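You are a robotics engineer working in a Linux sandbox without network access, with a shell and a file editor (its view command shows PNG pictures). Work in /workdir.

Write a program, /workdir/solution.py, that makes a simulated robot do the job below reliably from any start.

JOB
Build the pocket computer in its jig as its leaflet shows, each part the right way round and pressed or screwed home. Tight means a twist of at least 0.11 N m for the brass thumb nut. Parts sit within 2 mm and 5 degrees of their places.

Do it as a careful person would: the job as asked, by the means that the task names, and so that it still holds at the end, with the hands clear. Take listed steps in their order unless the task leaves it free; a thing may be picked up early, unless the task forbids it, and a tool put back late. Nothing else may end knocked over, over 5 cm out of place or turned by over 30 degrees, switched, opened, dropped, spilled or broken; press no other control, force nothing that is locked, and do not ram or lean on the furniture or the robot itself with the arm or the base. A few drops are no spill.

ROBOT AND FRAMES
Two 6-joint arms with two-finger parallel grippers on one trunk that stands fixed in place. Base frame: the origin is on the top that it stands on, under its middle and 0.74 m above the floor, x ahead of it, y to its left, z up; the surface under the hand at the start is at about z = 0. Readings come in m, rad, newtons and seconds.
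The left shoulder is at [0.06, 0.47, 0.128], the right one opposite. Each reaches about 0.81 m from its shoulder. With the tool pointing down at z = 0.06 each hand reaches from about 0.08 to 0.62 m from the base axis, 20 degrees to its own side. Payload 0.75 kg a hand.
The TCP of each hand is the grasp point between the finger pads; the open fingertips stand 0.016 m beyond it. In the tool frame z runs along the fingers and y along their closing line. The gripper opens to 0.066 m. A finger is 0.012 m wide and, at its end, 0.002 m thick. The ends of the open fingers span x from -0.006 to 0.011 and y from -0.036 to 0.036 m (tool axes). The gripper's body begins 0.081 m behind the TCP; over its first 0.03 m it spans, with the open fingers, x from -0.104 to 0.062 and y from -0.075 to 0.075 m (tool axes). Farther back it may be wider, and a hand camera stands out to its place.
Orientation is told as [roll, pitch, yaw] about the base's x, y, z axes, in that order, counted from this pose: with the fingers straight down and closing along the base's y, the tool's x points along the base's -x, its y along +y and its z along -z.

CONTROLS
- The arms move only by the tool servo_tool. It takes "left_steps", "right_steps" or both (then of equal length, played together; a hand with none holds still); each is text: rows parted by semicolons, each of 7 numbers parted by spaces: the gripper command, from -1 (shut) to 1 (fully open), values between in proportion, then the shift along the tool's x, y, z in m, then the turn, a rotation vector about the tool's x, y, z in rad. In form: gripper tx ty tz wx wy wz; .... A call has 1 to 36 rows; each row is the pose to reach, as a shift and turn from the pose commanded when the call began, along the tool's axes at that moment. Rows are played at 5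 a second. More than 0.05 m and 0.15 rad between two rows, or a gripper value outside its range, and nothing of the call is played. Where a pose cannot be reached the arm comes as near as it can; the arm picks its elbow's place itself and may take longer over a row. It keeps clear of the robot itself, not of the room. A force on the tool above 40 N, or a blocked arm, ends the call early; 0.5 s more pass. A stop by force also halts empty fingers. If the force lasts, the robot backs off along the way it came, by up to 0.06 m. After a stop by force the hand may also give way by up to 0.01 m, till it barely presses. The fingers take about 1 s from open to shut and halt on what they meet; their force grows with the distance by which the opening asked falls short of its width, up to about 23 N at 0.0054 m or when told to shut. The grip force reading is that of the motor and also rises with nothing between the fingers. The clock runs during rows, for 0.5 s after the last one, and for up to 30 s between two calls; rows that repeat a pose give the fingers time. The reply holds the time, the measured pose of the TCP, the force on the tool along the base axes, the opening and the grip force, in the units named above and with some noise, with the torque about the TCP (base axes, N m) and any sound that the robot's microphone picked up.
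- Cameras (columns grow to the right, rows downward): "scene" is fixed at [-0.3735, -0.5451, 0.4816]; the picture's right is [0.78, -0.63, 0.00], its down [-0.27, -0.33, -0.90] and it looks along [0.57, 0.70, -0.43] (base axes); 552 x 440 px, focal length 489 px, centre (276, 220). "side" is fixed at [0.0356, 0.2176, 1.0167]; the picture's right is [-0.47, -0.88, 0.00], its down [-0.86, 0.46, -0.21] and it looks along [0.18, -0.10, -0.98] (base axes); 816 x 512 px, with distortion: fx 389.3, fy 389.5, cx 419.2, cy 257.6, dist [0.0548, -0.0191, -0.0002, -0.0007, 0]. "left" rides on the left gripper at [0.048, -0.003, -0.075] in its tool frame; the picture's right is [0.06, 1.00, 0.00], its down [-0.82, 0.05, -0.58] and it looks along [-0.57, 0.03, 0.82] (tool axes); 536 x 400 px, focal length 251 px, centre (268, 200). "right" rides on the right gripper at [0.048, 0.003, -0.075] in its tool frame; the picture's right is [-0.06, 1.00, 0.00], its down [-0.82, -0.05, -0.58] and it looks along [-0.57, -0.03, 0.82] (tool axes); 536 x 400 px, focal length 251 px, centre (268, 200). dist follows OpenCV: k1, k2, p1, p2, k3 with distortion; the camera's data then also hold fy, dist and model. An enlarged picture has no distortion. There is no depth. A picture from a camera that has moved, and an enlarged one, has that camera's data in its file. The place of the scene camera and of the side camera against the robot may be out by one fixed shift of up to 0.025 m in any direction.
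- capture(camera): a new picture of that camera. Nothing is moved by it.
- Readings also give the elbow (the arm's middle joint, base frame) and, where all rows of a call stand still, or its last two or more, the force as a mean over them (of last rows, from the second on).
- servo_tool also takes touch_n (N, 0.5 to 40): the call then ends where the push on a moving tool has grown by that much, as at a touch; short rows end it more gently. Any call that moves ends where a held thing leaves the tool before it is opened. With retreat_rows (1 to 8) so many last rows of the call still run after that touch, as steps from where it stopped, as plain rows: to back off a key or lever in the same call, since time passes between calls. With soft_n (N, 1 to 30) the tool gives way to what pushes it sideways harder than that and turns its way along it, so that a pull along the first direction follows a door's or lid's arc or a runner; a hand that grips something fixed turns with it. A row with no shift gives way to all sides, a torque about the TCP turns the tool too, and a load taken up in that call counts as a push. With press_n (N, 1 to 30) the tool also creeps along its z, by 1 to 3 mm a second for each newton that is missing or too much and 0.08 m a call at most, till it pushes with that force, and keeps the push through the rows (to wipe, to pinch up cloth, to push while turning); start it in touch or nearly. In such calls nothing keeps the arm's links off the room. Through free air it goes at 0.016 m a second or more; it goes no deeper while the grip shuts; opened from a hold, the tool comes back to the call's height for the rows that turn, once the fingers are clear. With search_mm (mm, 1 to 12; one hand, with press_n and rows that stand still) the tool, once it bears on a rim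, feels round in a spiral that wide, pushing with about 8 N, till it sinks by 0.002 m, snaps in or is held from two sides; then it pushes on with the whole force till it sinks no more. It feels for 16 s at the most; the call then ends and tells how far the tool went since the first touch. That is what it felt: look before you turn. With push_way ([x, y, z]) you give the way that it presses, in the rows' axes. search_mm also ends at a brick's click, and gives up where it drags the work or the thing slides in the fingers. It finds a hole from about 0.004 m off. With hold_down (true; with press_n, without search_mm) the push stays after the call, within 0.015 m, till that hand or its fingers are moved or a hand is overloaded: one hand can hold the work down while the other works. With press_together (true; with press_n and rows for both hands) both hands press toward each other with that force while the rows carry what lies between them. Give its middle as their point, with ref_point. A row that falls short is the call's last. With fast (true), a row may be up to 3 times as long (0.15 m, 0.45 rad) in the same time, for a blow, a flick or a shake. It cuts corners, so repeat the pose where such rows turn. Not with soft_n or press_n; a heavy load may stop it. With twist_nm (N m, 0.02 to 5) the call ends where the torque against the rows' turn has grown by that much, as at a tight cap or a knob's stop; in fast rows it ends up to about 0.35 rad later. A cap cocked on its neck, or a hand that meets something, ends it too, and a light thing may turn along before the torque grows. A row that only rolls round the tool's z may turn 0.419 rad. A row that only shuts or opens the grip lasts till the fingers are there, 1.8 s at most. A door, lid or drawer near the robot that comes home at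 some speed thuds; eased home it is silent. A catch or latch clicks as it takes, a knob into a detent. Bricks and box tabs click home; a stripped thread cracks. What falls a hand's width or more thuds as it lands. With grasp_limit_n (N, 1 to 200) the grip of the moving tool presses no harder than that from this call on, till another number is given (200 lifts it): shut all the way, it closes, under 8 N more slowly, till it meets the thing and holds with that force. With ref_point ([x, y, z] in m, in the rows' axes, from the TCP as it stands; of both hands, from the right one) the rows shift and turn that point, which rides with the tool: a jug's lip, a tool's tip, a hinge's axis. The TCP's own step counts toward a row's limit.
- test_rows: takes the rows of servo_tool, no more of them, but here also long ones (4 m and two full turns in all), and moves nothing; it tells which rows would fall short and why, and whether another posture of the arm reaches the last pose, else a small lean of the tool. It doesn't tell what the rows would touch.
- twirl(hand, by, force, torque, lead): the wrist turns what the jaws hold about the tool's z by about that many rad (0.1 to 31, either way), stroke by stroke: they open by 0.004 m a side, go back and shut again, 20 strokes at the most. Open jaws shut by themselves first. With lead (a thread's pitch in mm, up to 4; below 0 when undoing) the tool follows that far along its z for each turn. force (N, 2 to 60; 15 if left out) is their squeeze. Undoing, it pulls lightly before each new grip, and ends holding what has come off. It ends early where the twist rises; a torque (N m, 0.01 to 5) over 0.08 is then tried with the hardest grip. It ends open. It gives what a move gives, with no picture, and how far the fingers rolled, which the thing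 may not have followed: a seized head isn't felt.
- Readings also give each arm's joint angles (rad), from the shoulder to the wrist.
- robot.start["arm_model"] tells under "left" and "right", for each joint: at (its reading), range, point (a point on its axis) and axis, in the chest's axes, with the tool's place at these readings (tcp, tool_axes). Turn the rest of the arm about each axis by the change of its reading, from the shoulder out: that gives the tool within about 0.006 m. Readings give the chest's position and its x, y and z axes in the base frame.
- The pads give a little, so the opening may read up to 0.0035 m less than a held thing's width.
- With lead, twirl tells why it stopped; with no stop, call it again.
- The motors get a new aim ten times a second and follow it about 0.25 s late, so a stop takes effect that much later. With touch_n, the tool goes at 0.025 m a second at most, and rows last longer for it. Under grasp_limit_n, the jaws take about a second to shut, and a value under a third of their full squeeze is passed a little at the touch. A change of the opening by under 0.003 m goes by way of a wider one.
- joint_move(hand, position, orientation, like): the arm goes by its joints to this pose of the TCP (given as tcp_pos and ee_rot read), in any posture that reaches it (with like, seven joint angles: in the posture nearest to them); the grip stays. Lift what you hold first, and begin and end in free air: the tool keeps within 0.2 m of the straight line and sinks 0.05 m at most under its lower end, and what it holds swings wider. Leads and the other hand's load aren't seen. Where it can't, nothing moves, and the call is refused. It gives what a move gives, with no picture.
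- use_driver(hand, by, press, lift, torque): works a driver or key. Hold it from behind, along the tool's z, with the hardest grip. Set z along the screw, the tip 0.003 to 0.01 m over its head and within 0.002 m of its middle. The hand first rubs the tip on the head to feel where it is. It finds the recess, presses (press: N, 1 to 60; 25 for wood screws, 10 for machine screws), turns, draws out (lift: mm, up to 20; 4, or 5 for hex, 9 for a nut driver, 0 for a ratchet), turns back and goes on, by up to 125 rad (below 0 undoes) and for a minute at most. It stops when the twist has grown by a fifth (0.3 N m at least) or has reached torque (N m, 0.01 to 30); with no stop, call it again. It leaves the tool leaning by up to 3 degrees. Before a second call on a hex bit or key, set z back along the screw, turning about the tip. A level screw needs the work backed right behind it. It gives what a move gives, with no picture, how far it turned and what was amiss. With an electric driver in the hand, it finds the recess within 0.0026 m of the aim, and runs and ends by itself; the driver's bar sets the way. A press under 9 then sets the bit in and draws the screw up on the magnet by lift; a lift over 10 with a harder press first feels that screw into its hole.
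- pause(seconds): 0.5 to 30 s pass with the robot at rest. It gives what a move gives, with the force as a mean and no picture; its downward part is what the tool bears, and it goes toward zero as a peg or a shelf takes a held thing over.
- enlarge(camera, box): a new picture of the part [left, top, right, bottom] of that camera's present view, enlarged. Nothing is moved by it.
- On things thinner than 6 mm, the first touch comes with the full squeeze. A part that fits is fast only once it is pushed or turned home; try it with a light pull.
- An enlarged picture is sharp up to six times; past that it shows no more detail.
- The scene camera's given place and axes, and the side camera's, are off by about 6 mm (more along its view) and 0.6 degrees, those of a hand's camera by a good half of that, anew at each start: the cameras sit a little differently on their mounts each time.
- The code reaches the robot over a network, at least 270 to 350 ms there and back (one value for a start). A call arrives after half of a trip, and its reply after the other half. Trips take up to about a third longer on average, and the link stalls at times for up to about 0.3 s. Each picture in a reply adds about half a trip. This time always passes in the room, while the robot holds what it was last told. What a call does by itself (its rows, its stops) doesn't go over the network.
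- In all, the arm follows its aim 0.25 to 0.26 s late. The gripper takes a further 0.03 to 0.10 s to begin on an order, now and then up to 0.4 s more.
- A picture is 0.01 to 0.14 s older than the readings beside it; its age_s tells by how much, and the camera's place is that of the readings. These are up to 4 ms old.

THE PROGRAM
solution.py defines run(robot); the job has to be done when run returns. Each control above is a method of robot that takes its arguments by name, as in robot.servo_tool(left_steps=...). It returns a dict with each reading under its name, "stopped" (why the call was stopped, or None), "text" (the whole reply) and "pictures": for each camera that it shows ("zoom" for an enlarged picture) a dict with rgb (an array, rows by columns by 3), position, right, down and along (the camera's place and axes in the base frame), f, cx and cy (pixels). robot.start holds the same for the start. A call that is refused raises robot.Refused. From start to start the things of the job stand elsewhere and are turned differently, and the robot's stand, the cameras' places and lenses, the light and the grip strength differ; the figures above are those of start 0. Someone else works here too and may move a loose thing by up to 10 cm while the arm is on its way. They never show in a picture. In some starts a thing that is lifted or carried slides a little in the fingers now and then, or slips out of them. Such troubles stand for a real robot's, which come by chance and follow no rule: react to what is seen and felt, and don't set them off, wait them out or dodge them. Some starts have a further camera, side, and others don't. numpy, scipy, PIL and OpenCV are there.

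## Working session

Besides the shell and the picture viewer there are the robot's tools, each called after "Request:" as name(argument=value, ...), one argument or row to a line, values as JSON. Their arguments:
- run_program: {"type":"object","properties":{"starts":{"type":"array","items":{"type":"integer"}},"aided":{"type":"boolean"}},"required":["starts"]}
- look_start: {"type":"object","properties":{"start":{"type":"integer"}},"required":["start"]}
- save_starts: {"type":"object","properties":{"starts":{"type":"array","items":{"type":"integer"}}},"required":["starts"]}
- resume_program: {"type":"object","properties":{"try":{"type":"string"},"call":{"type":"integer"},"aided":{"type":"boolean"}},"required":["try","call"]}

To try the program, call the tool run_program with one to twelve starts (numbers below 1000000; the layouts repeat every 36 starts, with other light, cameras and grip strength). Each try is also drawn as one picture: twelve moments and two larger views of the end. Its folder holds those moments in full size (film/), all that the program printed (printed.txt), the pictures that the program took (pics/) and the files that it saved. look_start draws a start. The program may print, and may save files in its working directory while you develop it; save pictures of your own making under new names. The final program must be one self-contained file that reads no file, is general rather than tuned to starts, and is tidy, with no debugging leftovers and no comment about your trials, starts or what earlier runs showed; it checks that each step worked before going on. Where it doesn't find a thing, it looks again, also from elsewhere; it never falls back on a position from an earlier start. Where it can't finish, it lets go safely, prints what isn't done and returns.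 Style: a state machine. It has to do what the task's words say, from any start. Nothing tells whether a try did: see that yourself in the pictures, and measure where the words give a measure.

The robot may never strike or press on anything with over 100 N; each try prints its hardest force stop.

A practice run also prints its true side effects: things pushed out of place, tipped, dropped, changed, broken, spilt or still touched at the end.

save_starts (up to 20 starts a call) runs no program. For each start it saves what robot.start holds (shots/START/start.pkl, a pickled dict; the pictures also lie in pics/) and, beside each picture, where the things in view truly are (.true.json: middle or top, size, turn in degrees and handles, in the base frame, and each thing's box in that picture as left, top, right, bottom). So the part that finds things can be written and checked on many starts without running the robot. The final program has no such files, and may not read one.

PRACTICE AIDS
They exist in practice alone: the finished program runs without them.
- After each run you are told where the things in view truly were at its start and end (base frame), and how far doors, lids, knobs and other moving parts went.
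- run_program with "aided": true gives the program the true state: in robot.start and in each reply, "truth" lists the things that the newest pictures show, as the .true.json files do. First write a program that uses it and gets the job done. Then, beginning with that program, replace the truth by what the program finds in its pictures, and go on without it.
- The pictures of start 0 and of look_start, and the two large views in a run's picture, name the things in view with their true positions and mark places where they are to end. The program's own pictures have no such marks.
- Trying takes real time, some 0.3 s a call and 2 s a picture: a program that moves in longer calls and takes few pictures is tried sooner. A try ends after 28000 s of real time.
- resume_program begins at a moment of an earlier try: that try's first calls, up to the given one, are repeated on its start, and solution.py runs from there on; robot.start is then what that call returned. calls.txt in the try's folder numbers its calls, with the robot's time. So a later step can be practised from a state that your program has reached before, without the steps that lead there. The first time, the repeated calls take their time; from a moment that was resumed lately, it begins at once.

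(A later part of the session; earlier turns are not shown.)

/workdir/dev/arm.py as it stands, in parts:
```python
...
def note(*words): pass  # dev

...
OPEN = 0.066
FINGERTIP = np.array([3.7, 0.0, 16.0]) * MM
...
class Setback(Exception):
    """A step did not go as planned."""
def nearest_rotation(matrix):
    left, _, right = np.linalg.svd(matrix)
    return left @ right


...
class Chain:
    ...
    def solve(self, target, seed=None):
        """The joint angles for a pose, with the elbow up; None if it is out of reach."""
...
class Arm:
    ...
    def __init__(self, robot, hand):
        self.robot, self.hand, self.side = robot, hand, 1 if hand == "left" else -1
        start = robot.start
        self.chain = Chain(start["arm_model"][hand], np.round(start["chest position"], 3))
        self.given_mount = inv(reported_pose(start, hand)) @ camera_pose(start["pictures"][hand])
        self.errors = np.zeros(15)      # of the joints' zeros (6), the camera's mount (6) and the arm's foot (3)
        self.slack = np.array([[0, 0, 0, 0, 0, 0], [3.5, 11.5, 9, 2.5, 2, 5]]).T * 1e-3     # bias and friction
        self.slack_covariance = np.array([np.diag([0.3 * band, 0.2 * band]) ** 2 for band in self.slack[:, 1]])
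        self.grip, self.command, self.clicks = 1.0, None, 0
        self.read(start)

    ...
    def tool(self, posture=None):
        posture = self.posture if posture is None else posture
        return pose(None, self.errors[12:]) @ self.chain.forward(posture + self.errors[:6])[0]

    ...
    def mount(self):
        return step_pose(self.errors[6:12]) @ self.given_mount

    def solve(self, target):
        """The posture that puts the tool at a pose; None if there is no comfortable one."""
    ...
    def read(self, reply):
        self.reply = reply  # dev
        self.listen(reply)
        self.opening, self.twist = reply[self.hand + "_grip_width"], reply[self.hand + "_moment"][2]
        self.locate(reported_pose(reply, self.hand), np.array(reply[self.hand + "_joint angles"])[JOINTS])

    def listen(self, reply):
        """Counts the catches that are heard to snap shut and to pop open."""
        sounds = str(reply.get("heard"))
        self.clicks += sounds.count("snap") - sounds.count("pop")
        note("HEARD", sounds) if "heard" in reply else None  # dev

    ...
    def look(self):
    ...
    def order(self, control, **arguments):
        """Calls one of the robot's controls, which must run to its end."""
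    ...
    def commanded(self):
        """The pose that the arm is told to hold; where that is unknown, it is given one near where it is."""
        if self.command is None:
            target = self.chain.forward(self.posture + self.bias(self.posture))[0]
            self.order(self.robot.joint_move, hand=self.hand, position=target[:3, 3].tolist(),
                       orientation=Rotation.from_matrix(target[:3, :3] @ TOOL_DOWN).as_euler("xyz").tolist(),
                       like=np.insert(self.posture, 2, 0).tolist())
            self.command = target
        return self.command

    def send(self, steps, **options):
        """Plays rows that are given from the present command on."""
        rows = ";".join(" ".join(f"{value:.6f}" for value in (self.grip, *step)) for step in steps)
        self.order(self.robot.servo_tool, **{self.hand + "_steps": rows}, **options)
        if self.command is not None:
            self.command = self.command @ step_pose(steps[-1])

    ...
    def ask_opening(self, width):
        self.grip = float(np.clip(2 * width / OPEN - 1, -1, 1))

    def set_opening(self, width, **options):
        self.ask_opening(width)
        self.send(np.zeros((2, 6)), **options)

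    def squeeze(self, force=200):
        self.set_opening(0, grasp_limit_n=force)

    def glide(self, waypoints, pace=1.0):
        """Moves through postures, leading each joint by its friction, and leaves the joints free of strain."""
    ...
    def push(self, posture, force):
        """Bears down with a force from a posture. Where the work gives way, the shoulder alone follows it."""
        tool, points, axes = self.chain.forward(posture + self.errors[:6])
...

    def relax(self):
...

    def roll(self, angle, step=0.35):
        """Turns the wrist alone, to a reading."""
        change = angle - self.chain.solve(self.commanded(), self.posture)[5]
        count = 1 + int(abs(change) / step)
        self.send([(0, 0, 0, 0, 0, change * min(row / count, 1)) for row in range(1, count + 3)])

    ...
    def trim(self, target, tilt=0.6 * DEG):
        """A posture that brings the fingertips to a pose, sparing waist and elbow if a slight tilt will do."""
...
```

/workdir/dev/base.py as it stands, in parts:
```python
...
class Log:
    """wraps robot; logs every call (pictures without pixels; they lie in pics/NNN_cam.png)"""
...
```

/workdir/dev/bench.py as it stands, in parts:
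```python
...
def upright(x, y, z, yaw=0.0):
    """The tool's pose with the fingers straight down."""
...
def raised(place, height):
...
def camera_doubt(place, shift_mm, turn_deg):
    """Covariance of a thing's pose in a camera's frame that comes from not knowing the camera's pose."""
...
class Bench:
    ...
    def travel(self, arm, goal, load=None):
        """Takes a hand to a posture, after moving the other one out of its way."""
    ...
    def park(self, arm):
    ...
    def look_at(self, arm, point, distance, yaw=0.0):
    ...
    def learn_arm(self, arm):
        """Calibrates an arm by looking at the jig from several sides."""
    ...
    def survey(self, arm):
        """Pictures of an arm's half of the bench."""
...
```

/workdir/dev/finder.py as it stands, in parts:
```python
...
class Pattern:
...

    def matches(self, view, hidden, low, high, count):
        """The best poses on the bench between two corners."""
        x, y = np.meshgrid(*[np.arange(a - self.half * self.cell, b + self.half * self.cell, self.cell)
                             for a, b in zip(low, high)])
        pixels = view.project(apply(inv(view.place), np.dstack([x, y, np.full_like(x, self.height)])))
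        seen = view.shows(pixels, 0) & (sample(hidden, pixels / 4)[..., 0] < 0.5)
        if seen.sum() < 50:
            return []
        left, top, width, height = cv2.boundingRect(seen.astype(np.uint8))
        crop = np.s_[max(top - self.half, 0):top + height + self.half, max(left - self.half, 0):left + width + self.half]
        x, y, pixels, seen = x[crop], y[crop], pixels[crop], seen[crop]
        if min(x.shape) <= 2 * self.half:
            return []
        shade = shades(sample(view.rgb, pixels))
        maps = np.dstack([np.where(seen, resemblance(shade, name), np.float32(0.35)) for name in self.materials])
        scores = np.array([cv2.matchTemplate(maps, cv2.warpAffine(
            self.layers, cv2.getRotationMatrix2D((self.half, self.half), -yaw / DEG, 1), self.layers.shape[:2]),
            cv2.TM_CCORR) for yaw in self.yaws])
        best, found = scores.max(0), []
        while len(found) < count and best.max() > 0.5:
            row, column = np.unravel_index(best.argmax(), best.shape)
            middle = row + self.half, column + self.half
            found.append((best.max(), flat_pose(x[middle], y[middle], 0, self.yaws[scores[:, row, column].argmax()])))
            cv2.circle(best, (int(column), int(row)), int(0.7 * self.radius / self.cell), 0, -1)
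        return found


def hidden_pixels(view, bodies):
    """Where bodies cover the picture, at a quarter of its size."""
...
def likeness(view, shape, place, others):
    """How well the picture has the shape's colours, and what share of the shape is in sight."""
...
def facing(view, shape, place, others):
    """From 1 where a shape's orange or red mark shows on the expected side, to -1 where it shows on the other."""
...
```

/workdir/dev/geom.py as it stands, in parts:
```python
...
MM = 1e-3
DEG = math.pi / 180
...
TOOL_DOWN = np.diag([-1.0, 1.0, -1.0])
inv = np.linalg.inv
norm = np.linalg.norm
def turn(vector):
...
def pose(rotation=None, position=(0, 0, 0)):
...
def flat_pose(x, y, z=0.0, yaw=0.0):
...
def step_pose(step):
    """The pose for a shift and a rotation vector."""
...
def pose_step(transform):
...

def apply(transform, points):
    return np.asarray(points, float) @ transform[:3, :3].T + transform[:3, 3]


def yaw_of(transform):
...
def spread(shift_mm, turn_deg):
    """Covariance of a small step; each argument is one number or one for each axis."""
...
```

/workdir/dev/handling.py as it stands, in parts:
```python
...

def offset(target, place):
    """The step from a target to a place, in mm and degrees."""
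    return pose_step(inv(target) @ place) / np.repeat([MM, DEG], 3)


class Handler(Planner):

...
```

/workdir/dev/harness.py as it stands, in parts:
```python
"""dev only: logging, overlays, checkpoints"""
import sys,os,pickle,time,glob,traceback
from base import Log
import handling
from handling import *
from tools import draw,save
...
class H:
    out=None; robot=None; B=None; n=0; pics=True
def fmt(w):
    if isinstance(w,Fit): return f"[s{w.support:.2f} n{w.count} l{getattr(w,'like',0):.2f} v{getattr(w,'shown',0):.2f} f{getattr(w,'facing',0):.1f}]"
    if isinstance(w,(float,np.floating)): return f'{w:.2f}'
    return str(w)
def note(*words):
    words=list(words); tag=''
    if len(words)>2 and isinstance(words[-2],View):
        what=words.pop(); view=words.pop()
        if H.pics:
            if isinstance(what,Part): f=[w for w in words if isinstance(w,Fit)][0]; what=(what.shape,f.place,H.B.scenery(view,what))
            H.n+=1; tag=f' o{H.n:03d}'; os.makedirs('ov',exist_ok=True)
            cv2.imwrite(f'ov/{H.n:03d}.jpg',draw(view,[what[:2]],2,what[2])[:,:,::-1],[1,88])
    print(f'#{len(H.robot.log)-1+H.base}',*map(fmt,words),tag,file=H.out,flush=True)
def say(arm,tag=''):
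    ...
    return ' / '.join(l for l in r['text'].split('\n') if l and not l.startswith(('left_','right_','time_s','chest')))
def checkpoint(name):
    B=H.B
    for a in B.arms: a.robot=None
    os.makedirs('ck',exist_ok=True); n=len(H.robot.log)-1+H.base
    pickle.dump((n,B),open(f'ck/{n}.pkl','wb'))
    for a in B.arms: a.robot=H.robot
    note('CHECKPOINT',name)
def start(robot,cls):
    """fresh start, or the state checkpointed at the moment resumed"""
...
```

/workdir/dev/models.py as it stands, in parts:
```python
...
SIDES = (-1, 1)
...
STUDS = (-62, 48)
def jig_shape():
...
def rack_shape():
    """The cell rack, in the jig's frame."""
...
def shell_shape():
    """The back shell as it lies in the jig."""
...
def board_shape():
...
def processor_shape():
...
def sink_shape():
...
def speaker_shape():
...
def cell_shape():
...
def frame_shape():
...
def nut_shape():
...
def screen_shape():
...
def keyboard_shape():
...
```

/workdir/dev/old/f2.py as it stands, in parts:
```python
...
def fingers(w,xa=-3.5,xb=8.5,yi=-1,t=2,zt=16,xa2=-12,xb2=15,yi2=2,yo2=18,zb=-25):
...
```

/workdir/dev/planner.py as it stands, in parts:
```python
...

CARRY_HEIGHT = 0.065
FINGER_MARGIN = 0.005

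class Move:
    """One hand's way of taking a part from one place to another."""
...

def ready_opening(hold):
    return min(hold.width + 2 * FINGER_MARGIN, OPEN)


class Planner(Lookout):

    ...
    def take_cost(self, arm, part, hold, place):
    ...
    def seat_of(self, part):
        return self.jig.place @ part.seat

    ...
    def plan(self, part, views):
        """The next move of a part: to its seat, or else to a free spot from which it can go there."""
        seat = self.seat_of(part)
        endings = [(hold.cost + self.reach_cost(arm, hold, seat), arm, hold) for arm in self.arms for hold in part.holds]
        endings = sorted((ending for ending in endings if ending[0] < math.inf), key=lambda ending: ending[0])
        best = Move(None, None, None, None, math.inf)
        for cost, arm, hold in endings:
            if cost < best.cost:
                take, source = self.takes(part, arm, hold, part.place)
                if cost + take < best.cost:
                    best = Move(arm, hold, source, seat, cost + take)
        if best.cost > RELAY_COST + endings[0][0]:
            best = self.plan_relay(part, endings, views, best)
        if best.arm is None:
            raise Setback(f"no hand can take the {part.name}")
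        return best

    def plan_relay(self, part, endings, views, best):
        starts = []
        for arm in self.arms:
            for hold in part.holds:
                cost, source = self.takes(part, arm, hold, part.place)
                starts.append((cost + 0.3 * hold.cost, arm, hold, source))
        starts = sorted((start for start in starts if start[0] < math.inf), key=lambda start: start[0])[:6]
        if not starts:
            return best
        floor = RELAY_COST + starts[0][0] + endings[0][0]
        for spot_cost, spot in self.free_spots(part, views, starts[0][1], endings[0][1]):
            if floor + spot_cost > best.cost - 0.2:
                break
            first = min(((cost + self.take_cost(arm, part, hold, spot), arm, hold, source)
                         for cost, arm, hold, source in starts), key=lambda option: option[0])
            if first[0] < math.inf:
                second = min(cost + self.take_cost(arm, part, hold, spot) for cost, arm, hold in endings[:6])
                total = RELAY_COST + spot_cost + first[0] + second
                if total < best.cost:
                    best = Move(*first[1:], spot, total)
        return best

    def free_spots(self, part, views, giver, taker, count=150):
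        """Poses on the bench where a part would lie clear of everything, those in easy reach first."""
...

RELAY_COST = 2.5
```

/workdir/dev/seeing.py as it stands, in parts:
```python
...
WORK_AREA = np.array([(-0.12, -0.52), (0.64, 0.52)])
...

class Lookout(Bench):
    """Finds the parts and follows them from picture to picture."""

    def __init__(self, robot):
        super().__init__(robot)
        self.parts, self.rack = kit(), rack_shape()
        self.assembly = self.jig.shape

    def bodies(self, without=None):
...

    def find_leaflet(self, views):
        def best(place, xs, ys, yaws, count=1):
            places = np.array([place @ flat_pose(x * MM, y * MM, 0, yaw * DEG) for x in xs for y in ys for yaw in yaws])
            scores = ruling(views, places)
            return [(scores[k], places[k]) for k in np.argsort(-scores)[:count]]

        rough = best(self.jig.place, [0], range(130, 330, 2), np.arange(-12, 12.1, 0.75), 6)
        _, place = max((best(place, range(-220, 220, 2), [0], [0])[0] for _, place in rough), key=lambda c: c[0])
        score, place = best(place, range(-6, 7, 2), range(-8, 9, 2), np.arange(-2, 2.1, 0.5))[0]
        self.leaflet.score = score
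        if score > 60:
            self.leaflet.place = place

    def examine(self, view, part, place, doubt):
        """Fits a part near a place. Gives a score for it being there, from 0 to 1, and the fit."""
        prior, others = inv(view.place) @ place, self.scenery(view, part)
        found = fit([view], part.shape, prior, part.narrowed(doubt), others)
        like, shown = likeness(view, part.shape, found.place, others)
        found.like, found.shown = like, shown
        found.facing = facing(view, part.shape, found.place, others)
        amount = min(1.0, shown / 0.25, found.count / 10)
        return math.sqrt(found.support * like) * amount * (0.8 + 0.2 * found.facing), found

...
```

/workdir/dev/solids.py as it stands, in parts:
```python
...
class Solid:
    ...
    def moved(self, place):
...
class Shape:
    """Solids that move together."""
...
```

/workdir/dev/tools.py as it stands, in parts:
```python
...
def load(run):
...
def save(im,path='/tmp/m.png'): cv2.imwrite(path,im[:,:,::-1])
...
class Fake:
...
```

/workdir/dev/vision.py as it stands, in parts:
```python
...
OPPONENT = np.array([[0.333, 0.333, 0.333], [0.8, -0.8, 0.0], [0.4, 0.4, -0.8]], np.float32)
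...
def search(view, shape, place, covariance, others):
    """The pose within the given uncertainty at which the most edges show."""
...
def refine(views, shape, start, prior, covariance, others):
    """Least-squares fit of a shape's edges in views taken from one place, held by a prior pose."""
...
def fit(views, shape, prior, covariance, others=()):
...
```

```bash
cd /workdir/dev; python - <<'E'
import re
s=open('arm.py').read()
s=s.replace('''        self.grip, self.command, self.clicks = 1.0, None, 0
''','''        self.grip, self.command, self.latched = 1.0, None, False
        self.clockwise = np.sign(self.chain.axes[5] @ self.chain.tool[:3, 2])
''')
s=s.replace('''        """Counts the catches that are heard to snap shut and to pop open."""
        sounds = str(reply.get("heard"))
        self.clicks += sounds.count("snap") - sounds.count("pop")
''','''        """Notes whether a catch was last heard to snap shut or to pop open."""
        sounds = str(reply.get("heard"))
        if "snap" in sounds or "pop" in sounds:
            self.latched = sounds.rfind("snap") > sounds.rfind("pop")
''')
s=s.replace('''        """Turns the wrist alone, to a reading."""
        change = angle - self.chain.solve(self.commanded(), self.posture)[5]
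''','''        """Turns the wrist alone, to an angle that counts clockwise from the middle of its range."""
        change = angle - self.clockwise * self.chain.solve(self.commanded(), self.posture)[5]
''')
open('arm.py','w').write(s)
s=open('finder.py').read()
s=s.replace('''    def matches(self, view, hidden, low, high, count):
        """The best poses on the bench between two corners."""''','''    def matches(self, view, hidden, low, high, count, level=0.0):
        """The best poses between two corners, at a level above the bench."""''')
s=s.replace("np.full_like(x, self.height)","np.full_like(x, level + self.height)")
s=s.replace("""            found.append((best.max(), flat_pose(x[middle], y[middle], 0, self.yaws[scores[:, row, column].argmax()])))""","""            yaw = self.yaws[scores[:, row, column].argmax()]
            found.append((best.max(), flat_pose(x[middle], y[middle], level, yaw)))""")
open('finder.py','w').write(s)
E
cat > parts.py <<'E'
from bench import *

# ---------------------------------------------------------------------------- the parts and their seats

LOOSE, SNAP, THREAD = "loose", "snap", "thread"
ANY_WAY = 15 * DEG


class Hold:
    """A way to hold a part: the tool's pose in the part's frame, and the width between the fingers."""

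    def __init__(self, height, yaw, width, tilt, tip):
        rotation = turn((0, tilt * DEG, 0)) @ TOOL_DOWN
        self.tool = (flat_pose(0, 0, (height + 5 * math.sin(abs(tilt) * DEG)) * MM, yaw * DEG)
                     @ pose(rotation, -rotation @ tip))
        self.width, self.tilt, self.cost = width * MM, tilt, (tilt / 12) ** 2
        self.opening = min(self.width + 0.010, OPEN)
        self.grounded = height == 0


class Part(Thing):
    """A part of the computer. Lengths are in mm.

    It rests on `base`, at the place `seat` in the jig. It is still free at the height `rim` above its seat, has
    found its way in below the height `entry`, and comes down `aside` to pass what stands next to the seat.
    Each grip is the height of the fingertips on it, the yaw of the tool, and the width there."""

    def __init__(self, name, shape, base, seat, fastening=LOOSE, rim=0.0, entry=0.0, aside=0.0, grips=(),
                 period=2 * math.pi, repeat=0.0):
        super().__init__(name, shape, period)
        self.base, self.seat, self.fastening = base, flat_pose(*np.array(seat) * MM), fastening
        self.rim, self.entry, self.aside, self.repeat = rim * MM, entry * MM, aside * MM, repeat * MM
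        tip = FINGERTIP * (fastening != THREAD, 1, 1)
        self.holds = [Hold(height, yaw + flip, width, tilt, tip) for height, yaw, width in grips
                      for flip in (0, 180) for tilt in (0, 10, -10, 20, -20, 30, -30)]
        self.spin = 5 if period == ANY_WAY else None        # the turn that cannot be seen, as an index into a step
        self.play = spread((5, 5, 3), (0.7, 0.7, 4))        # how far it may be from where it was seen from afar
        self.built_in, self.doubt = None, None

    def narrowed(self, doubt):
        """A covariance without the turn that cannot be seen on a round part."""
        doubt = doubt.copy()
        if self.spin is not None:
            doubt[self.spin], doubt[:, self.spin], doubt[self.spin, self.spin] = 0, 0, 1e-10
        return doubt

    def turns(self):
        """The turns that leave the part as it is."""
        return [flat_pose(0, 0, 0, yaw) for yaw in np.arange(0, 6.28, self.period)]

    def home(self):
        """Its seat in the jig, as its base really lies."""
        return self.base.built_in @ inv(self.base.seat) @ self.seat

    def rests_on(self, other):
        return self is other or (self.base is not None and self.base.rests_on(other))


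def kit():
    """The back shell, and after it the parts in the leaflet's order."""
    shell = Part("back shell", shell_shape(), None, (0, 0, 0))
    shell.built_in = shell.seat
    board = Part("main board", board_shape(), shell, (0, 30, 12.9), LOOSE, 7.5, 2, grips=[(0, 0, 50)])
    processor = Part("processor module", processor_shape(), board, (-28, 27, 14.9), SNAP, 3, 5, grips=[(1.5, 90, 44)])
    sink = Part("copper heat sink", sink_shape(), board, (-28, 27, 21.7), SNAP, 3, 5,
                grips=[(1.5, 0, 28), (1.5, 90, 28)], period=90 * DEG)
    speaker = Part("round speaker", speaker_shape(), board, (30, 27, 14.9), LOOSE, 4, 1.8, grips=[(6, 90, 28)],
                   period=ANY_WAY)
    cells = [Part("lithium cell", cell_shape(), shell, (x, -33, 10.9), SNAP, 15.5, 11, grips=[(3.5, 0, 18)])
             for x in (-28, 28)]
    for cell in cells:
        cell.spin, cell.play = 3, spread((5, 5, 4), (0, 8, 5))
    frame = Part("middle frame", frame_shape(), shell, (0, 0, 8.9), LOOSE, 15, 1.8, grips=[(17, 0, 16)])
    nuts = [Part("brass thumb nut", nut_shape(), shell, (x, 0, 31.9), THREAD, 9.5, 6.8, grips=[(0, 0, 15)],
                 period=ANY_WAY) for x in STUDS]
    screen = Part("screen unit", screen_shape(), frame, (0, 36, 27.9), SNAP, 4.5, 6, 3, [(7, 0, 56)])
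    keyboard = Part("keyboard unit", keyboard_shape(), frame, (0, -36, 27.1), SNAP, 5, 6, -3, [(7.3, 0, 56)],
                    repeat=11.12)
    return [shell, board, processor, sink, speaker, *cells, frame, *nuts, screen, keyboard]
E
python - <<'E'
s=open('seeing.py').read()
head=s[:s.index('class Lookout')]
leaf=s[s.index('    def find_leaflet'):s.index('    def examine')].replace("self.leaflet.score = score","self.leaflet.score = score  # dev")
new=head+'''def merged(parts, frame=np.eye(4)):
    """The solids of built-in parts, in a frame that is given in the jig's."""
    return [solid.moved(inv(frame) @ part.built_in) for part in parts for solid in part.shape.solids]


class Lookout(Bench):
    """Finds the parts and follows them from picture to picture."""

    def __init__(self, robot):
        super().__init__(robot)
        self.shell, *self.parts = kit()
        self.plate, self.rack = jig_shape(), rack_shape()
        self.rebuild()

    def built(self):
        return [part for part in [self.shell] + self.parts if part.built_in is not None]

    def rebuild(self):
        self.assembly = Shape(self.plate.solids + merged(self.built()))

    def bodies(self, without=None):
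        """The shapes and places of all that is known to lie on the bench."""
        bodies = [(self.assembly, self.jig.place), (self.rack, self.jig.place)]
        bodies += [(part.shape, part.place) for part in self.parts if part.place is not None and part is not without]
        return bodies + [(self.leaflet.shape, self.leaflet.place)] * (self.leaflet.place is not None)

    def scenery(self, view, without=None):
        return [(shape, inv(view.place) @ place) for shape, place in self.bodies(without)] + [view.fingers]

'''+leaf+'''    # -- loose parts

    def rate(self, view, part, found, others):
        """Gives a fit its score for the part being there, from 0 to 1."""
        like, shown = likeness(view, part.shape, found.place, others)
        side = facing(view, part.shape, found.place, others)
        found.like, found.shown, found.facing = like, shown, side  # dev
        found.score = math.sqrt(found.support * like) * min(1.0, shown / 0.25, found.count / 10) * (0.8 + 0.2 * side)
        return found

    def examine(self, view, part, place, doubt):
        """Fits a part near a place. Rows of like features are also tried one feature further on."""
        others, doubt = self.scenery(view, part), part.narrowed(doubt)
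        fits = [fit([view], part.shape, inv(view.place) @ place, doubt, others)]
        if part.repeat and doubt[0, 0] > (0.2 * part.repeat) ** 2:
            starts = [fits[0].place @ flat_pose(side * part.repeat, 0) for side in SIDES]
            fits += [refine([view], part.shape, start, start, doubt, others) for start in starts]
        return max((self.rate(view, part, found, others) for found in fits), key=lambda found: found.score)

    def adopt(self, view, part, found):
        part.place, part.doubt = view.place @ found.place, 4 * found.covariance + spread(0.05, 0.01)

    def adopt_best(self, part, guesses, doubt):
        """Tries guesses [(view, place)] both ways round. False if the part is at none of them."""
        results = [(self.examine(view, part, place @ flat_pose(0, 0, 0, flip), doubt), view)
                   for view, place in guesses for flip in ((0, math.pi) if part.period > math.pi else (0,))]
        found, view = max(results, key=lambda result: result[0].score, default=(None, None))
        if found is None:
            return False
        note("discover", part.name, found, (view.place @ found.place)[:3, 3] / MM, view, part)
        if found.score > 0.6:
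            self.adopt(view, part, found)
        return found.score > 0.6

    def discover(self, part, views):
        """Searches pictures for a part that lies on the bench."""
        candidates = []
        for view in views:
            hidden = hidden_pixels(view, [body for body in self.scenery(view, part) if body[0] is not self.rack])
            reach = 0.06 + 0.6 * view.place[2, 3]
            low = np.maximum(view.place[:2, 3] - reach, WORK_AREA[0])
            high = np.minimum(view.place[:2, 3] + reach, WORK_AREA[1])
            if (low < high).all():
                candidates += [(score, view, place) for score, place in part.pattern.matches(view, hidden, low, high, 2)]
        taken = [other.place[:2, 3] for other in self.parts if other is not part and other.place is not None]
        candidates = [c for c in candidates if all(norm(c[2][:2, 3] - spot) > 0.014 for spot in taken)]
        return self.adopt_best(part, [c[1:] for c in sorted(candidates, key=lambda c: -c[0])[:5]], part.play)

    def discover_fallen(self, part, view, last):
        """Searches a picture for a part that may lie askew on other things, near the pose where it was lost."""
        hidden, (x, y, z) = hidden_pixels(view, [view.fingers]), last[:3, 3]
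        levels = np.arange(0.002, min(z + 0.008, 0.05), 0.008)
        matches = [match for level in levels
                   for match in part.pattern.matches(view, hidden, last[:2, 3] - 0.08, last[:2, 3] + 0.08, 2, level)]
        places = [flat_pose(x, y, level, yaw_of(last)) for level in levels]
        places += [place for _, place in sorted(matches, key=lambda match: -match[0])[:8]]
        twins = [self.jig.place @ other.built_in for other in self.built() if other.name == part.name]
        twins += [other.place for other in self.parts if other.name == part.name and other.place is not None]
        places = [place for place in places if all(norm(place[:2, 3] - twin[:2, 3]) > 0.014 for twin in twins)]
        return self.adopt_best(part, [(view, place) for place in places], spread(4, (9, 9, 6)))

    # -- the assembly

    def sight_assembly(self, view, expected, shift_mm, turn_deg, load=()):
        """Where a picture shows the jig with all that is built in; None if it does not."""
        prior = inv(view.place) @ expected
        others = [view.fingers] + [(shape, inv(view.place) @ place) for shape, place in load]
        found = fit([view], self.assembly, prior, camera_doubt(prior, shift_mm, turn_deg), others)
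        note("jig", found, offset(expected, view.place @ found.place), view, (self.assembly, found.place, others))
        return view.place @ found.place if found.support > 0.55 else None

    def sight_base(self, view, jig, base):
        """Follows the little that a built-in part, with all that rests on it, has shifted in the jig."""
        riders = [part for part in self.built() if part.rests_on(base)]
        rest = Shape(self.plate.solids + merged([part for part in self.built() if part not in riders]))
        shape, seen = Shape(merged(riders, base.built_in)), inv(view.place) @ jig
        prior = seen @ base.built_in
        found = fit([view], shape, prior, spread((0.6, 0.6, 0.01), (0.01, 0.01, 0.4)), [view.fingers, (rest, seen)])
        note("base", base.name, found, offset(prior, found.place), view, (shape, found.place, [view.fingers, (rest, seen)]))
        if found.support > 0.6:
            change = inv(seen) @ found.place @ inv(base.built_in)
            for part in riders:
                part.built_in = change @ part.built_in
            self.rebuild()
'''
open('seeing.py','w').write(new)
s=open('geom.py').read()
s=s.replace('''def apply(transform''','''def offset(target, place):
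    """The step from a target to a place, in mm and degrees."""
    return pose_step(inv(target) @ place) / np.repeat([MM, DEG], 3)


def apply(transform''')
open('geom.py','w').write(s)
s=open('planner.py').read()
s=s.replace("CARRY_HEIGHT = 0.065\nFINGER_MARGIN = 0.005","CARRY_HEIGHT = 0.06\nRELAY_COST = 2.5").replace("\n\nRELAY_COST = 2.5\n","\n") if True else s
s=s.replace('''def ready_opening(hold):
    return min(hold.width + 2 * FINGER_MARGIN, OPEN)


''','').replace('ready_opening(hold)','hold.opening')
s=s.replace("return self.jig.place @ part.seat","return self.jig.place @ part.home()")
s=s.replace('''for arm in self.arms for hold in part.holds]
        endings''','''for arm in self.arms for hold in part.holds
                   if part.fastening != THREAD or not hold.tilt]
        endings''')
open('planner.py','w').write(s)
E
head -12 planner.py; tail -5 planner.py
```

```text
from seeing import *

# ---------------------------------------------------------------------------- choosing hand and hold

CARRY_HEIGHT = 0.06
RELAY_COST = 2.5


class Move:
    """One hand's way of taking a part from one place to another."""

    def __init__(self, arm, hold, source, target, cost):
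            cost = (np.maximum(0.025 - gap, 0) / 0.012) ** 2 + (np.maximum(stretch - 0.5, 0) / 0.08) ** 2
            spots += [(c, flat_pose(*centre, yaw)) for c, centre in zip(cost[gap > 0.007], centres[gap > 0.007])]
        np.random.default_rng(0).shuffle(spots)
        return sorted(spots, key=lambda spot: spot[0])[:count]
```

```bash
cd /workdir/dev; python - <<'E'
s=open('arm.py').read()
s=s.replace('''        """The pose that the arm is told to hold; where that is unknown, it is given one near where it is."""
        if self.command is None:
''','''        """The pose that the arm is told to hold; where that is unknown, it is raised and given a new one."""
        if self.command is None:
            self.send([np.r_[UP @ self.tool()[:3, :3] * height, 0, 0, 0] for height in (0.008, 0.016, 0.016)])
''')
open('arm.py','w').write(s)
E
cat > handling.py <<'E'
from planner import *

# ---------------------------------------------------------------------------- taking and placing

AIMS = np.array([(0, 0), (0, 0), (0, 1), (0, -1), (1, 0), (-1, 0), (0, 0), (1, 1.5), (-1, -1.5), (-1, 1.5), (1, -1.5)]) * MM
PRESS_FORCES = (7, 10, 14, 18, 23, 28)
STROKE = 2.7            # the wrist turns a nut from minus this angle to plus this angle
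NUT_GRIP = 5            # N


class Handler(Planner):
    """Handles one part at a time, as its planned move says."""

    def __init__(self, robot):
        super().__init__(robot)
        self.part, self.move, self.arm = None, None, self.arms[0]
        self.in_hand, self.as_gripped = None, None      # the held part's pose in the tool's frame, now and at first
        self.jig_surveyed, self.jig_rehearsed = None, None

    # -- short moves

    def go(self, tool, pace=1.0):
        """Moves the tool along a short, straight way."""
        arm = self.arm
        arm.commanded()
        way = pose_step(inv(arm.tool()) @ tool)
        if norm(way[:3]) < 0.008 and norm(way[3:]) < 5 * DEG:
            waypoints = [arm.trim(tool)]
        else:
            count = 1 + int(norm(way[:3]) / 0.025)
            waypoints = [arm.reach(arm.tool() @ step_pose(way * (k + 1) / count)) for k in range(count)]
        if any(posture is None for posture in waypoints):
            raise Setback(f"a place is out of the {arm.hand} arm's reach")
        arm.glide(waypoints, pace)

    def rise(self, height):
        """Lifts the fingertips to a height."""
        missing = height - self.arm.tip()[2]
        if missing > 0.003:
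            self.go(raised(self.arm.tool(), missing))

    def withdraw(self):
        """Takes the loosened fingers up and out of the work, and opens them."""
        self.rise(self.arm.tip()[2] + 0.012)
        self.arm.ask_opening(OPEN)
        self.rise(max(CARRY_HEIGHT + 0.01, self.arm.tip()[2] + 0.005))

    def bear_down(self, tool, force):
        """Pushes down, keeping to the plumb line through a pose. Gives how far the fingertips sank."""
        arm = self.arm
        before = arm.tip()[2]
        arm.push(arm.trim(raised(tool, before - apply(tool, FINGERTIP)[2])), force)
        note("push", force, offset(tool, arm.tool()), arm)
        return before - arm.tip()[2]

    def lower(self, tool):
        """Lets the hand down towards a pose in short steps, until something stops it or a catch snaps."""
        stalls = 0
        for _ in range(16):
            stalls = stalls + 1 if self.bear_down(tool, 4 + 3 * stalls) < 0.7 * MM else 0
            if stalls == 2 or self.arm.latched or self.arm.tip()[2] < apply(tool, FINGERTIP)[2] - 0.006:
                break

    # -- taking

    def follow(self, shift_mm, turn_deg):
        """Looks at the loose part, which must be near where it was last seen."""
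        part, view = self.part, self.arm.look()
        doubt = part.doubt + camera_doubt(inv(view.place) @ part.place, shift_mm, turn_deg)
        found = self.examine(view, part, part.place, doubt)
        note("follow", part.name, found, offset(part.place, view.place @ found.place), view, part)
        if found.score < 0.42:
            raise Setback(f"the {part.name} is not where it was")
        self.adopt(view, part, found)

    def approach(self):
        """Brings the open fingers round the part, looking at it again on the way."""
        arm, part, hold = self.arm, self.part, self.move.hold
        part.place, part.doubt, arm.latched = self.move.source, part.play, False
        grounded = hold.grounded and part.place[2, 3] < 0.006
        arm.ask_opening(OPEN)
        self.travel(arm, arm.reach(raised(part.place @ hold.tool, CARRY_HEIGHT + 0.005 - part.place[2, 3] / 2)))
        self.follow(1, 0.2)
        arm.ask_opening(hold.opening)
        self.go(raised(part.place @ hold.tool, part.shape.high[2] + 0.006))
        self.follow(0.5, 0.2)
        for attempt in range(4):
            self.go(raised(part.place @ hold.tool, 0.003 * grounded), 1.0 if attempt else 0.5)
            if grounded:
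                self.feel_bench()
            self.follow((0.3, 0.3, 0.1), 0.1)
            miss = offset(part.place @ hold.tool, arm.tool())
            note("take miss", miss)
            if (abs(miss) < (1.3 + 20 * part.pattern.radius, 2, 1.2, 2, 2, 2.5)).all():
                break

    def feel_bench(self):
        """Sets the fingertips on the bench, which tells the part's height better than a picture does."""
        arm, part = self.arm, self.part
        tool = part.place @ self.move.hold.tool
        self.lower(tool)
        arm.relax()
        error = arm.tip()[2] - apply(tool, FINGERTIP)[2]
        note("felt", error / MM, arm.tip()[2] / MM)
        if abs(error) > 0.005:
            raise Setback(f"the fingers did not come down beside the {part.name}")
        part.place, part.doubt = raised(part.place, error), spread((1.5, 1.5, 0.1), (0.3, 0.3, 1))

    def grip(self):
        arm, part = self.arm, self.part
        before = inv(arm.tool()) @ part.place
        arm.squeeze()
        note("closed", arm.opening / MM)
        if not self.holding():
            raise Setback(f"the fingers did not close on the {part.name}")
        view, tilt = arm.look(), self.wobble()
        found = self.examine(view, part, arm.tool() @ before, spread((1.2, 1.2, 0.4), (tilt, tilt, 2)))
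        note("gripped", part.name, found, offset(arm.tool() @ before, view.place @ found.place), view, part)
        self.in_hand = self.as_gripped = arm.mount() @ found.place if found.score > 0.4 else before
        part.place = None

    def holding(self):
        return -0.004 < self.arm.opening - self.move.hold.width < 0.0015

    def wobble(self):
        """By how many degrees the part may tilt in the fingers; on a small one that cannot be seen."""
        return 2.0 if self.part.pattern.radius > 0.022 else 0.5

    def held_place(self):
        return self.arm.tool() @ self.in_hand

    def watch_load(self):
        """Looks how the part sits in the fingers, where it may have slid. Gives the picture."""
        arm, part = self.arm, self.part
        if not self.holding():
            raise Setback(f"the {part.name} slipped out of the fingers")
        view, tilt = arm.look(), self.wobble()
        prior = arm.tool() @ self.as_gripped
        found, moved = (self.examine(view, part, prior, doubt)
                        for doubt in (spread((0.3, 0.3, 1.5), (tilt, tilt, 0.5)), spread(2.5, 2.5 * tilt)))
        note("held", part.name, moved, found, offset(prior, view.place @ found.place), view, part)
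        if moved.support > found.support + 0.15 and moved.score > 0.4:
            note("MOVED", offset(prior, view.place @ moved.place))
            self.in_hand = self.as_gripped = arm.mount() @ moved.place
        elif found.score > 0.35:
            self.in_hand = arm.mount() @ found.place
        return view

    def carry(self, place):
        """Lifts the part and takes it over a place."""
        arm = self.arm
        self.rise(arm.tip()[2] + CARRY_HEIGHT - self.held_place()[2, 3])
        goal = arm.reach(raised(place, CARRY_HEIGHT - place[2, 3]) @ inv(self.in_hand))
        self.travel(arm, goal, apply(self.in_hand, self.part.shape.corners))

    def let_go(self):
        self.arm.relax()
        self.part.place, self.in_hand = self.held_place(), None
        self.arm.set_opening(self.move.hold.opening - 0.003)
        self.withdraw()

    def set_down(self, spot):
        self.carry(spot)
        self.watch_load()
        self.go(raised(spot, 0.006) @ inv(self.in_hand), 0.5)
        self.lower(spot @ inv(self.in_hand))
        self.let_go()

    # -- building in

    def rehearse(self):
        """Looks at the seat with an empty hand, from the posture in which the part will hide much of it."""
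        arm, part = self.arm, self.part
        seat = self.seat_of(part)
        arm.ask_opening(OPEN)
        self.travel(arm, arm.reach(raised(seat @ self.move.hold.tool, CARRY_HEIGHT + 0.005 - seat[2, 3] / 2)))
        view = arm.look()
        loose = [(part.shape, part.place)]
        self.jig_rehearsed = self.sight_assembly(view, self.jig_surveyed, 1.2, 0.4, loose)
        if self.jig_rehearsed is None:
            raise Setback("the work does not look as it should")
        self.jig.place = self.jig_rehearsed
        self.sight_base(view, self.jig.place, part.base)

    def watch_work(self):
        """Looks at the held part and the work together. Gives the part's pose as seen from its seat."""
        view = self.watch_load()
        seen = self.sight_assembly(view, self.jig_rehearsed, 0.4, 0.15, [(self.part.shape, self.held_place())])
        self.jig.place = self.jig_rehearsed if seen is None else seen
        note("misfit", offset(self.seat_of(self.part), self.held_place()))
        return inv(self.seat_of(self.part)) @ self.held_place()

    def over_seat(self, aim, height=0.0):
        return self.seat_of(self.part) @ flat_pose(*aim, height) @ inv(self.in_hand)

    def entered(self, place):
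        """Whether the part, at a place, has found its way into its seat."""
        part = self.part
        misfit = inv(self.seat_of(part)) @ place
        twist = abs((yaw_of(misfit) + part.period / 2) % part.period - part.period / 2)
        return (norm(misfit[:2, 3]) < 0.002 and misfit[2, 3] < part.entry and (twist < 3 * DEG or part.spin == 5)
                and (misfit[0, 0] if part.spin == 3 else misfit[2, 2]) > math.cos(5 * DEG))

    def bring(self):
        """Carries the part to just over its seat."""
        part = self.part
        self.carry(self.seat_of(part) @ flat_pose(0, part.aside))
        self.watch_work()
        self.go(self.over_seat((0, part.aside), part.rim + 0.004))
        self.watch_work()

    def align(self, aim):
        part = self.part
        for _ in range(4):
            self.go(self.over_seat(aim, part.rim + 0.0025))
            astray = apply(self.watch_work(), part.shape.corners) - part.shape.corners
            if norm(astray[:, :2] - aim, axis=1).max() < 0.7 * MM + 0.003 * part.pattern.radius:
                break

    def seat(self, aim):
        """Lowers the part and presses it if it has a catch. False if it is not home."""
        arm, part = self.arm, self.part
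        self.lower(self.over_seat(aim))
        if not arm.latched:
            self.watch_work()
        if part.fastening != SNAP:
            return self.entered(self.held_place())
        for force in PRESS_FORCES:
            for _ in range(3):
                if arm.latched or (inv(self.seat_of(part)) @ self.held_place())[2, 3] > part.entry:
                    return arm.latched
                if self.bear_down(self.over_seat(aim), force) < 0.7 * MM:
                    break
        return arm.latched

    def insert(self):
        """Puts the held part into its seat; where it lands on the rim, it is lifted and aimed anew."""
        if not self.entered(self.held_place()):
            self.bring()
        elif self.seat(AIMS[0]):
            return
        for aim in AIMS:
            self.align(aim)
            if self.seat(aim):
                return
            note("PECK failed", aim / MM)
            self.rise(self.arm.tip()[2] + 0.004)
        raise Setback(f"the {self.part.name} does not go into its seat")

    def inspect(self):
        """Looks at the part that was let go, and counts it as built in if it sits in its seat."""
        part, view = self.part, self.arm.look()
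        seen = self.sight_assembly(view, self.jig_rehearsed, 0.8, 0.3, [(part.shape, self.seat_of(part))])
        self.jig.place = self.jig_rehearsed if seen is None else seen
        seat = self.seat_of(part)
        found = self.examine(view, part, seat, spread((1.5, 1.5, 1), (self.wobble(), self.wobble(), 2)))
        miss = offset(seat, view.place @ found.place)
        note("INSPECT", part.name, found, miss, self.arm.latched, view, part)
        if found.score < 0.42 or norm(miss[:2]) > 1.8 or miss[2] > 2.2 or norm(miss[3:]) > 4:
            raise Setback(f"the {part.name} does not sit in its seat")
        if part.fastening == SNAP and not self.arm.latched:
            raise Setback(f"the {part.name} has come loose")
        part.place, part.built_in = None, part.home() @ flat_pose(*miss[:2] * MM, 0, miss[5] * DEG)
        self.rebuild()

    # -- thumb nuts

    def straddle_nut(self):
        """Sets the fingers upright round the nut, with their tips clear of the frame."""
        arm, seat = self.arm, self.seat_of(self.part)
        for _ in range(5):
            tool = upright(*seat[:2, 3], seat[2, 3] + 0.0045 + FINGERTIP[2], yaw_of(arm.tool()) - math.pi)
            tool[:3, :3] = nearest_rotation(tool[:3, :3])
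            miss = (apply(arm.tool(), FINGERTIP * UP) - apply(tool, FINGERTIP * UP)) / MM
            note("straddle", miss)
            if norm(miss[:2]) < 1.0 and abs(miss[2]) < 1.6:
                return
            self.go(tool)
        if norm(miss[:2]) > 2.5 or abs(miss[2]) > 3:
            raise Setback("the fingers cannot be set round the nut")

    def loosen_fingers(self):
        self.arm.relax()
        self.in_hand = None
        self.arm.set_opening(self.move.hold.opening)

    def regrip(self, force):
        """Lets go of the nut, turns the wrist back and grips it again."""
        self.loosen_fingers()
        self.straddle_nut()
        self.arm.roll(-STROKE)
        self.straddle_nut()
        self.arm.squeeze(force)
        if not self.holding():
            raise Setback("the fingers did not close on the nut")

    def screw(self):
        self.part.place = self.seat_of(self.part)
        raise NotImplementedError
E
cat > job.py <<'E'
from enum import Enum, auto

from handling import *

# ---------------------------------------------------------------------------- the job

SETBACKS_ALLOWED = 7        # for each part


class State(Enum):
    CALIBRATE = auto()
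    SURVEY = auto()
    NEXT_PART = auto()
    FIND = auto()
    PLAN = auto()
    TAKE = auto()
    RELAY = auto()
    INSERT = auto()
    SCREW = auto()
    INSPECT = auto()
    RECOVER = auto()
    GIVE_UP = auto()
    FINISH = auto()
    DONE = auto()


class Job(Handler):
    """The state machine. Each state is a method that gives the next state or raises a Setback."""

    def __init__(self, robot):
        super().__init__(robot)
        self.views, self.setbacks, self.trouble = [], 0, None

    def run(self, state=State.CALIBRATE):
        while state is not State.DONE:
            note("STATE", state, self.part and self.part.name)
            try:
                state = getattr(self, "on_" + state.name.lower())()
            except Setback as setback:
                note("SETBACK", setback)
                self.setbacks, self.trouble = self.setbacks + 1, self.trouble if state is State.GIVE_UP else setback
                if state is State.FINISH:
                    state = State.DONE
                elif state is State.GIVE_UP:
                    state = State.FINISH
                else:
                    state = State.RECOVER if self.setbacks <= SETBACKS_ALLOWED else State.GIVE_UP
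        missing = [part.name for part in self.parts if part.built_in is None]
        print(f"Not done: {', '.join(missing)} ({self.trouble})." if missing else "The pocket computer is built.")

    def on_calibrate(self):
        for arm in self.arms:
            self.arm = arm
            self.learn_arm(arm)
            self.views += self.survey(arm)
        self.find_leaflet(self.views)
        self.jig_surveyed = self.jig.place
        self.take_stock()
        return State.NEXT_PART

    def on_survey(self):
        self.views = [view for arm in self.arms for view in self.survey(arm)]
        self.take_stock()
        if self.part.place is None:
            raise Setback(f"the {self.part.name} was not found")
        return State.PLAN

    def take_stock(self):
        """Finds all loose parts in the survey's pictures, the large ones first."""
        loose = [part for part in self.parts if part.built_in is None]
        for part in loose:
            part.place = None
        for part in sorted(loose, key=lambda part: -part.pattern.radius):
            self.discover(part, self.views)

    def on_next_part(self):
        self.part, self.setbacks = next((part for part in self.parts if part.built_in is None), None), 0
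        if self.part is None:
            return State.FINISH
        return State.SURVEY if self.part.place is None else State.PLAN

    def on_find(self):
        """Looks for the part round where it was last known, from two heights."""
        part, last = self.part, self.part.place
        if last is None:
            return State.SURVEY
        part.place = None
        arms = sorted(self.arms, key=lambda arm: norm(last[:2, 3] - arm.chain.points[0, :2]))
        for arm, distance, yaw in ((arms[0], 0.22, 0), (arms[0], 0.33, 0), (arms[1], 0.26, 60 * DEG)):
            self.arm = arm
            view = self.look_at(arm, last[:3, 3] * (1, 1, 0), distance, yaw)
            if view is None:
                continue
            fallen_first = norm(last[:2, 3] - self.jig.place[:2, 3]) < 0.12
            searches = [lambda: self.discover(part, [view]), lambda: self.discover_fallen(part, view, last)]
            if any(search() for search in (searches[::-1] if fallen_first else searches)):
                return State.PLAN
        return State.SURVEY

    def on_plan(self):
        self.jig.place = self.jig_surveyed
        self.move = self.plan(self.part, self.views)
        if self.move.relay:
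            self.arm = self.move.arm
            view = self.look_at(self.arm, self.move.target[:3, 3], 0.3)
            self.move = self.plan(self.part, self.views if view is None else [view])
        self.arm = self.move.arm
        note("plan", self.arm.hand, self.move.hold.tilt, self.move.cost, self.move.relay, self.move.source[:3, 3] / MM, self.move.target[:3, 3] / MM)
        if not self.move.relay:
            self.rehearse()
            if self.part.fastening == THREAD and self.entered(self.part.place):
                return State.SCREW
        return State.TAKE

    def on_take(self):
        self.approach()
        self.grip()
        return State.RELAY if self.move.relay else State.INSERT

    def on_relay(self):
        self.set_down(self.move.target)
        self.setbacks += 0.5
        return State.PLAN if self.setbacks <= SETBACKS_ALLOWED else State.GIVE_UP

    def on_insert(self):
        self.insert()
        if self.part.fastening == THREAD:
            return State.SCREW
        self.let_go()
        return State.INSPECT

    def on_screw(self):
        self.screw()
        self.loosen_fingers()
        self.withdraw()
        return State.INSPECT

    def on_inspect(self):
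        self.inspect()
        return State.NEXT_PART

    def on_recover(self):
        self.empty_hand()
        if self.jig_surveyed is None:
            return State.CALIBRATE
        self.jig.place = self.jig_surveyed
        return State.FIND

    def empty_hand(self):
        """Puts down what the hand still holds, and takes the hand out of the work."""
        arm = self.arm
        arm.order(arm.robot.pause, seconds=0.5)
        if self.in_hand is not None and self.holding() and not arm.latched:
            spots = self.free_spots(self.part, self.views, arm, arm)
            spot = next((spot for _, spot in spots if self.take_cost(arm, self.part, self.move.hold, spot) < 1), None)
            if spot is not None:
                self.set_down(spot)
                return
            self.lower(arm.tool() @ flat_pose(0, 0, arm.tip()[2]))
        if self.in_hand is not None:
            self.part.place, self.in_hand = self.held_place(), None
        arm.set_opening(arm.opening + 0.007)
        self.withdraw()

    def on_give_up(self):
        self.empty_hand()
        return State.FINISH

    def on_finish(self):
        for arm in self.arms:
            if arm.tool()[1, 3] * arm.side < 0.34:
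                self.park(arm)
        return State.DONE


def run(robot):
    Job(robot).run()
E
python - <<'E'
s=open('planner.py').read()
s=s.replace('''    """One hand's way of taking a part from one place to another."""

    def __init__(self, arm, hold, source, target, cost):
        self.arm, self.hold, self.source, self.target, self.cost = arm, hold, source, target, cost
''','''    """One hand's way of taking a part to its seat or, as a relay, to a spot on the bench."""

    def __init__(self, arm, hold, source, target, cost, relay=False):
        self.arm, self.hold, self.source, self.target, self.cost, self.relay = arm, hold, source, target, cost, relay
''').replace("best = Move(*first[1:], spot, total)","best = Move(*first[1:], spot, total, relay=True)")
open('planner.py','w').write(s)
s=open('harness.py').read()
s=s.replace("import handling\nfrom handling import *","from job import *")
s=s.replace('''    if isinstance(w,Fit): return f"[s''','''    if isinstance(w,Arm):
        r=w.reply; return f"F{np.array(r.get(w.hand+'_mean force',r[w.hand+'_force'])).round(0)} Mz {r[w.hand+'_moment'][2]} w{w.opening/MM:.1f}"
    if isinstance(w,Fit): return f"[{getattr(w,'score',0):.2f} s''')
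s=s.replace("f=[w for w in words if isinstance(w,Fit)][0]","f=[w for w in words if isinstance(w,Fit)][-1]")
s=s.replace('''    print(f'#{len''','''    if words[0]=='STATE' and words[1] in H.ck: checkpoint(words[1])
    print(f'#{len''').replace("pics=True","pics=True; ck=(State.PLAN,State.INSERT,State.SCREW,State.RECOVER)")
s=s[:s.index('def checkpoint')]+'''def truth(name=None):
    for c in H.robot.log[::-1]:
        T=c[2].get('truth')
        if T: break
    else: return
    if isinstance(T,dict): T=T.get('things',T)
    note('truth',[(t['name'][-8:],t['centre'],t['yaw'],t['tilt']) for t in T if t['name']==name])
def checkpoint(state):
    B=H.B; views=B.views
    for a in B.arms: a.robot=None
    os.makedirs('ck',exist_ok=True); n=len(H.robot.log)-1+H.base
    if views and getattr(H,'saved',None) is not views:
        H.saved=views; H.vfile=os.path.abspath(f'ck/views{n}.pkl'); 
        small=[]
        for v in views:
            w=copy.copy(v); w.rgb=v.rgb.astype(np.float16); w.image=None; small.append(w)
        pickle.dump(small,open(H.vfile,'wb'))
    B.views=getattr(H,'vfile',None); cls=B.__class__; B.__class__=Job
    pickle.dump((n,state,B),open(f'ck/{n}.pkl','wb'))
    B.views=views; B.__class__=cls
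    for a in B.arms: a.robot=H.robot
def play(robot,cls=Job,prepare=None):
    """fresh start, or the state checkpointed at the moment resumed"""
    H.robot=robot=Log(robot); H.out=open('out.txt','w'); H.base=0
    for m in list(sys.modules.values()):
        if getattr(m,'note',None) is not None and '/workdir/dev' in (getattr(m,'__file__','') or '') and m.__name__!='harness': m.note=note
    try:
        if not os.path.exists('/workdir/resume.txt'): B,state=cls(robot),State.CALIBRATE
        else:
            H.base,state,B=pickle.load(open(open('/workdir/resume.txt').read().strip(),'rb'))
            B.__class__=cls; H.vfile=B.views; B.views=H.saved=pickle.load(open(B.views,'rb'))
            for v in B.views: v.rgb=v.rgb.astype(np.float32); v.image=v.rgb@OPPONENT.T
            for a in B.arms: a.robot=robot
            for p,q in zip([B.shell]+B.parts,kit()):
                for k,v in q.__dict__.items():
                    if k not in('place','doubt','built_in','base'): setattr(p,k,v)
            B.rebuild()
        H.B=B
        if prepare: state=prepare(B,state) or state
        B.run(state)
    except Exception: note(traceback.format_exc()); print('CRASH')
    finally: note('END cpu',time.process_time()); H.robot.save(); H.out.close()
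'''
s=s.replace("import sys,os,","import copy,sys,os,")
open('harness.py','w').write(s)
E
cat > ../solution.py <<'E'
import sys; sys.path.insert(0,'/workdir/dev')
from harness import *
class X(Job):
    def watch_work(self):
        r=super().watch_work(); truth(self.part.name); return r
    def inspect(self):
        try: super().inspect()
        finally: truth(self.part.name)
    def screw(self):
        a=self.arm; self.part.place=self.seat_of(self.part); first=self.part is self.parts[7]
        def peek(): a.look(); truth(self.part.name)
        for k in range(8):
            self.regrip(5 if first else 8)
            for t in (-1,1,STROKE): a.roll(t); note('roll',k,t,a)
            peek()
        for f in ((8,11,15,20) if first else (12,16,200)):
            self.regrip(f)
            for t in (.01,.02,.03,.04,.06,.1,.2,.5,1.): a.roll(t-STROKE); note('tight',f,t,1e3*(t-STROKE-a.clockwise*a.posture[5]),a)
            peek()
def run(robot): play(robot,X)
E
cd /workdir
python -c "
import sys; sys.path.insert(0,'dev')
import harness, pickle, d0
B=harness.Job(d0.Fake(pickle.load(open('shots/0/start.pkl','rb')))); print([a.clockwise for a in B.arms], [round(p.pattern.radius*1e3) for p in B.parts])"; df -h /workdir | tail -1
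```

```text
[np.float64(-1.0), np.float64(1.0)] [61, 27, 20, 20, 26, 26, 99, 11, 11, 80, 80]
/dev/vda        252G  8.2G   73G  11% /
```

```bash
cd /workdir; sed -i '/tool\[:3, :3\] = nearest_rotation(tool\[:3, :3\])/d' dev/handling.py
```

```text
(no output)
```

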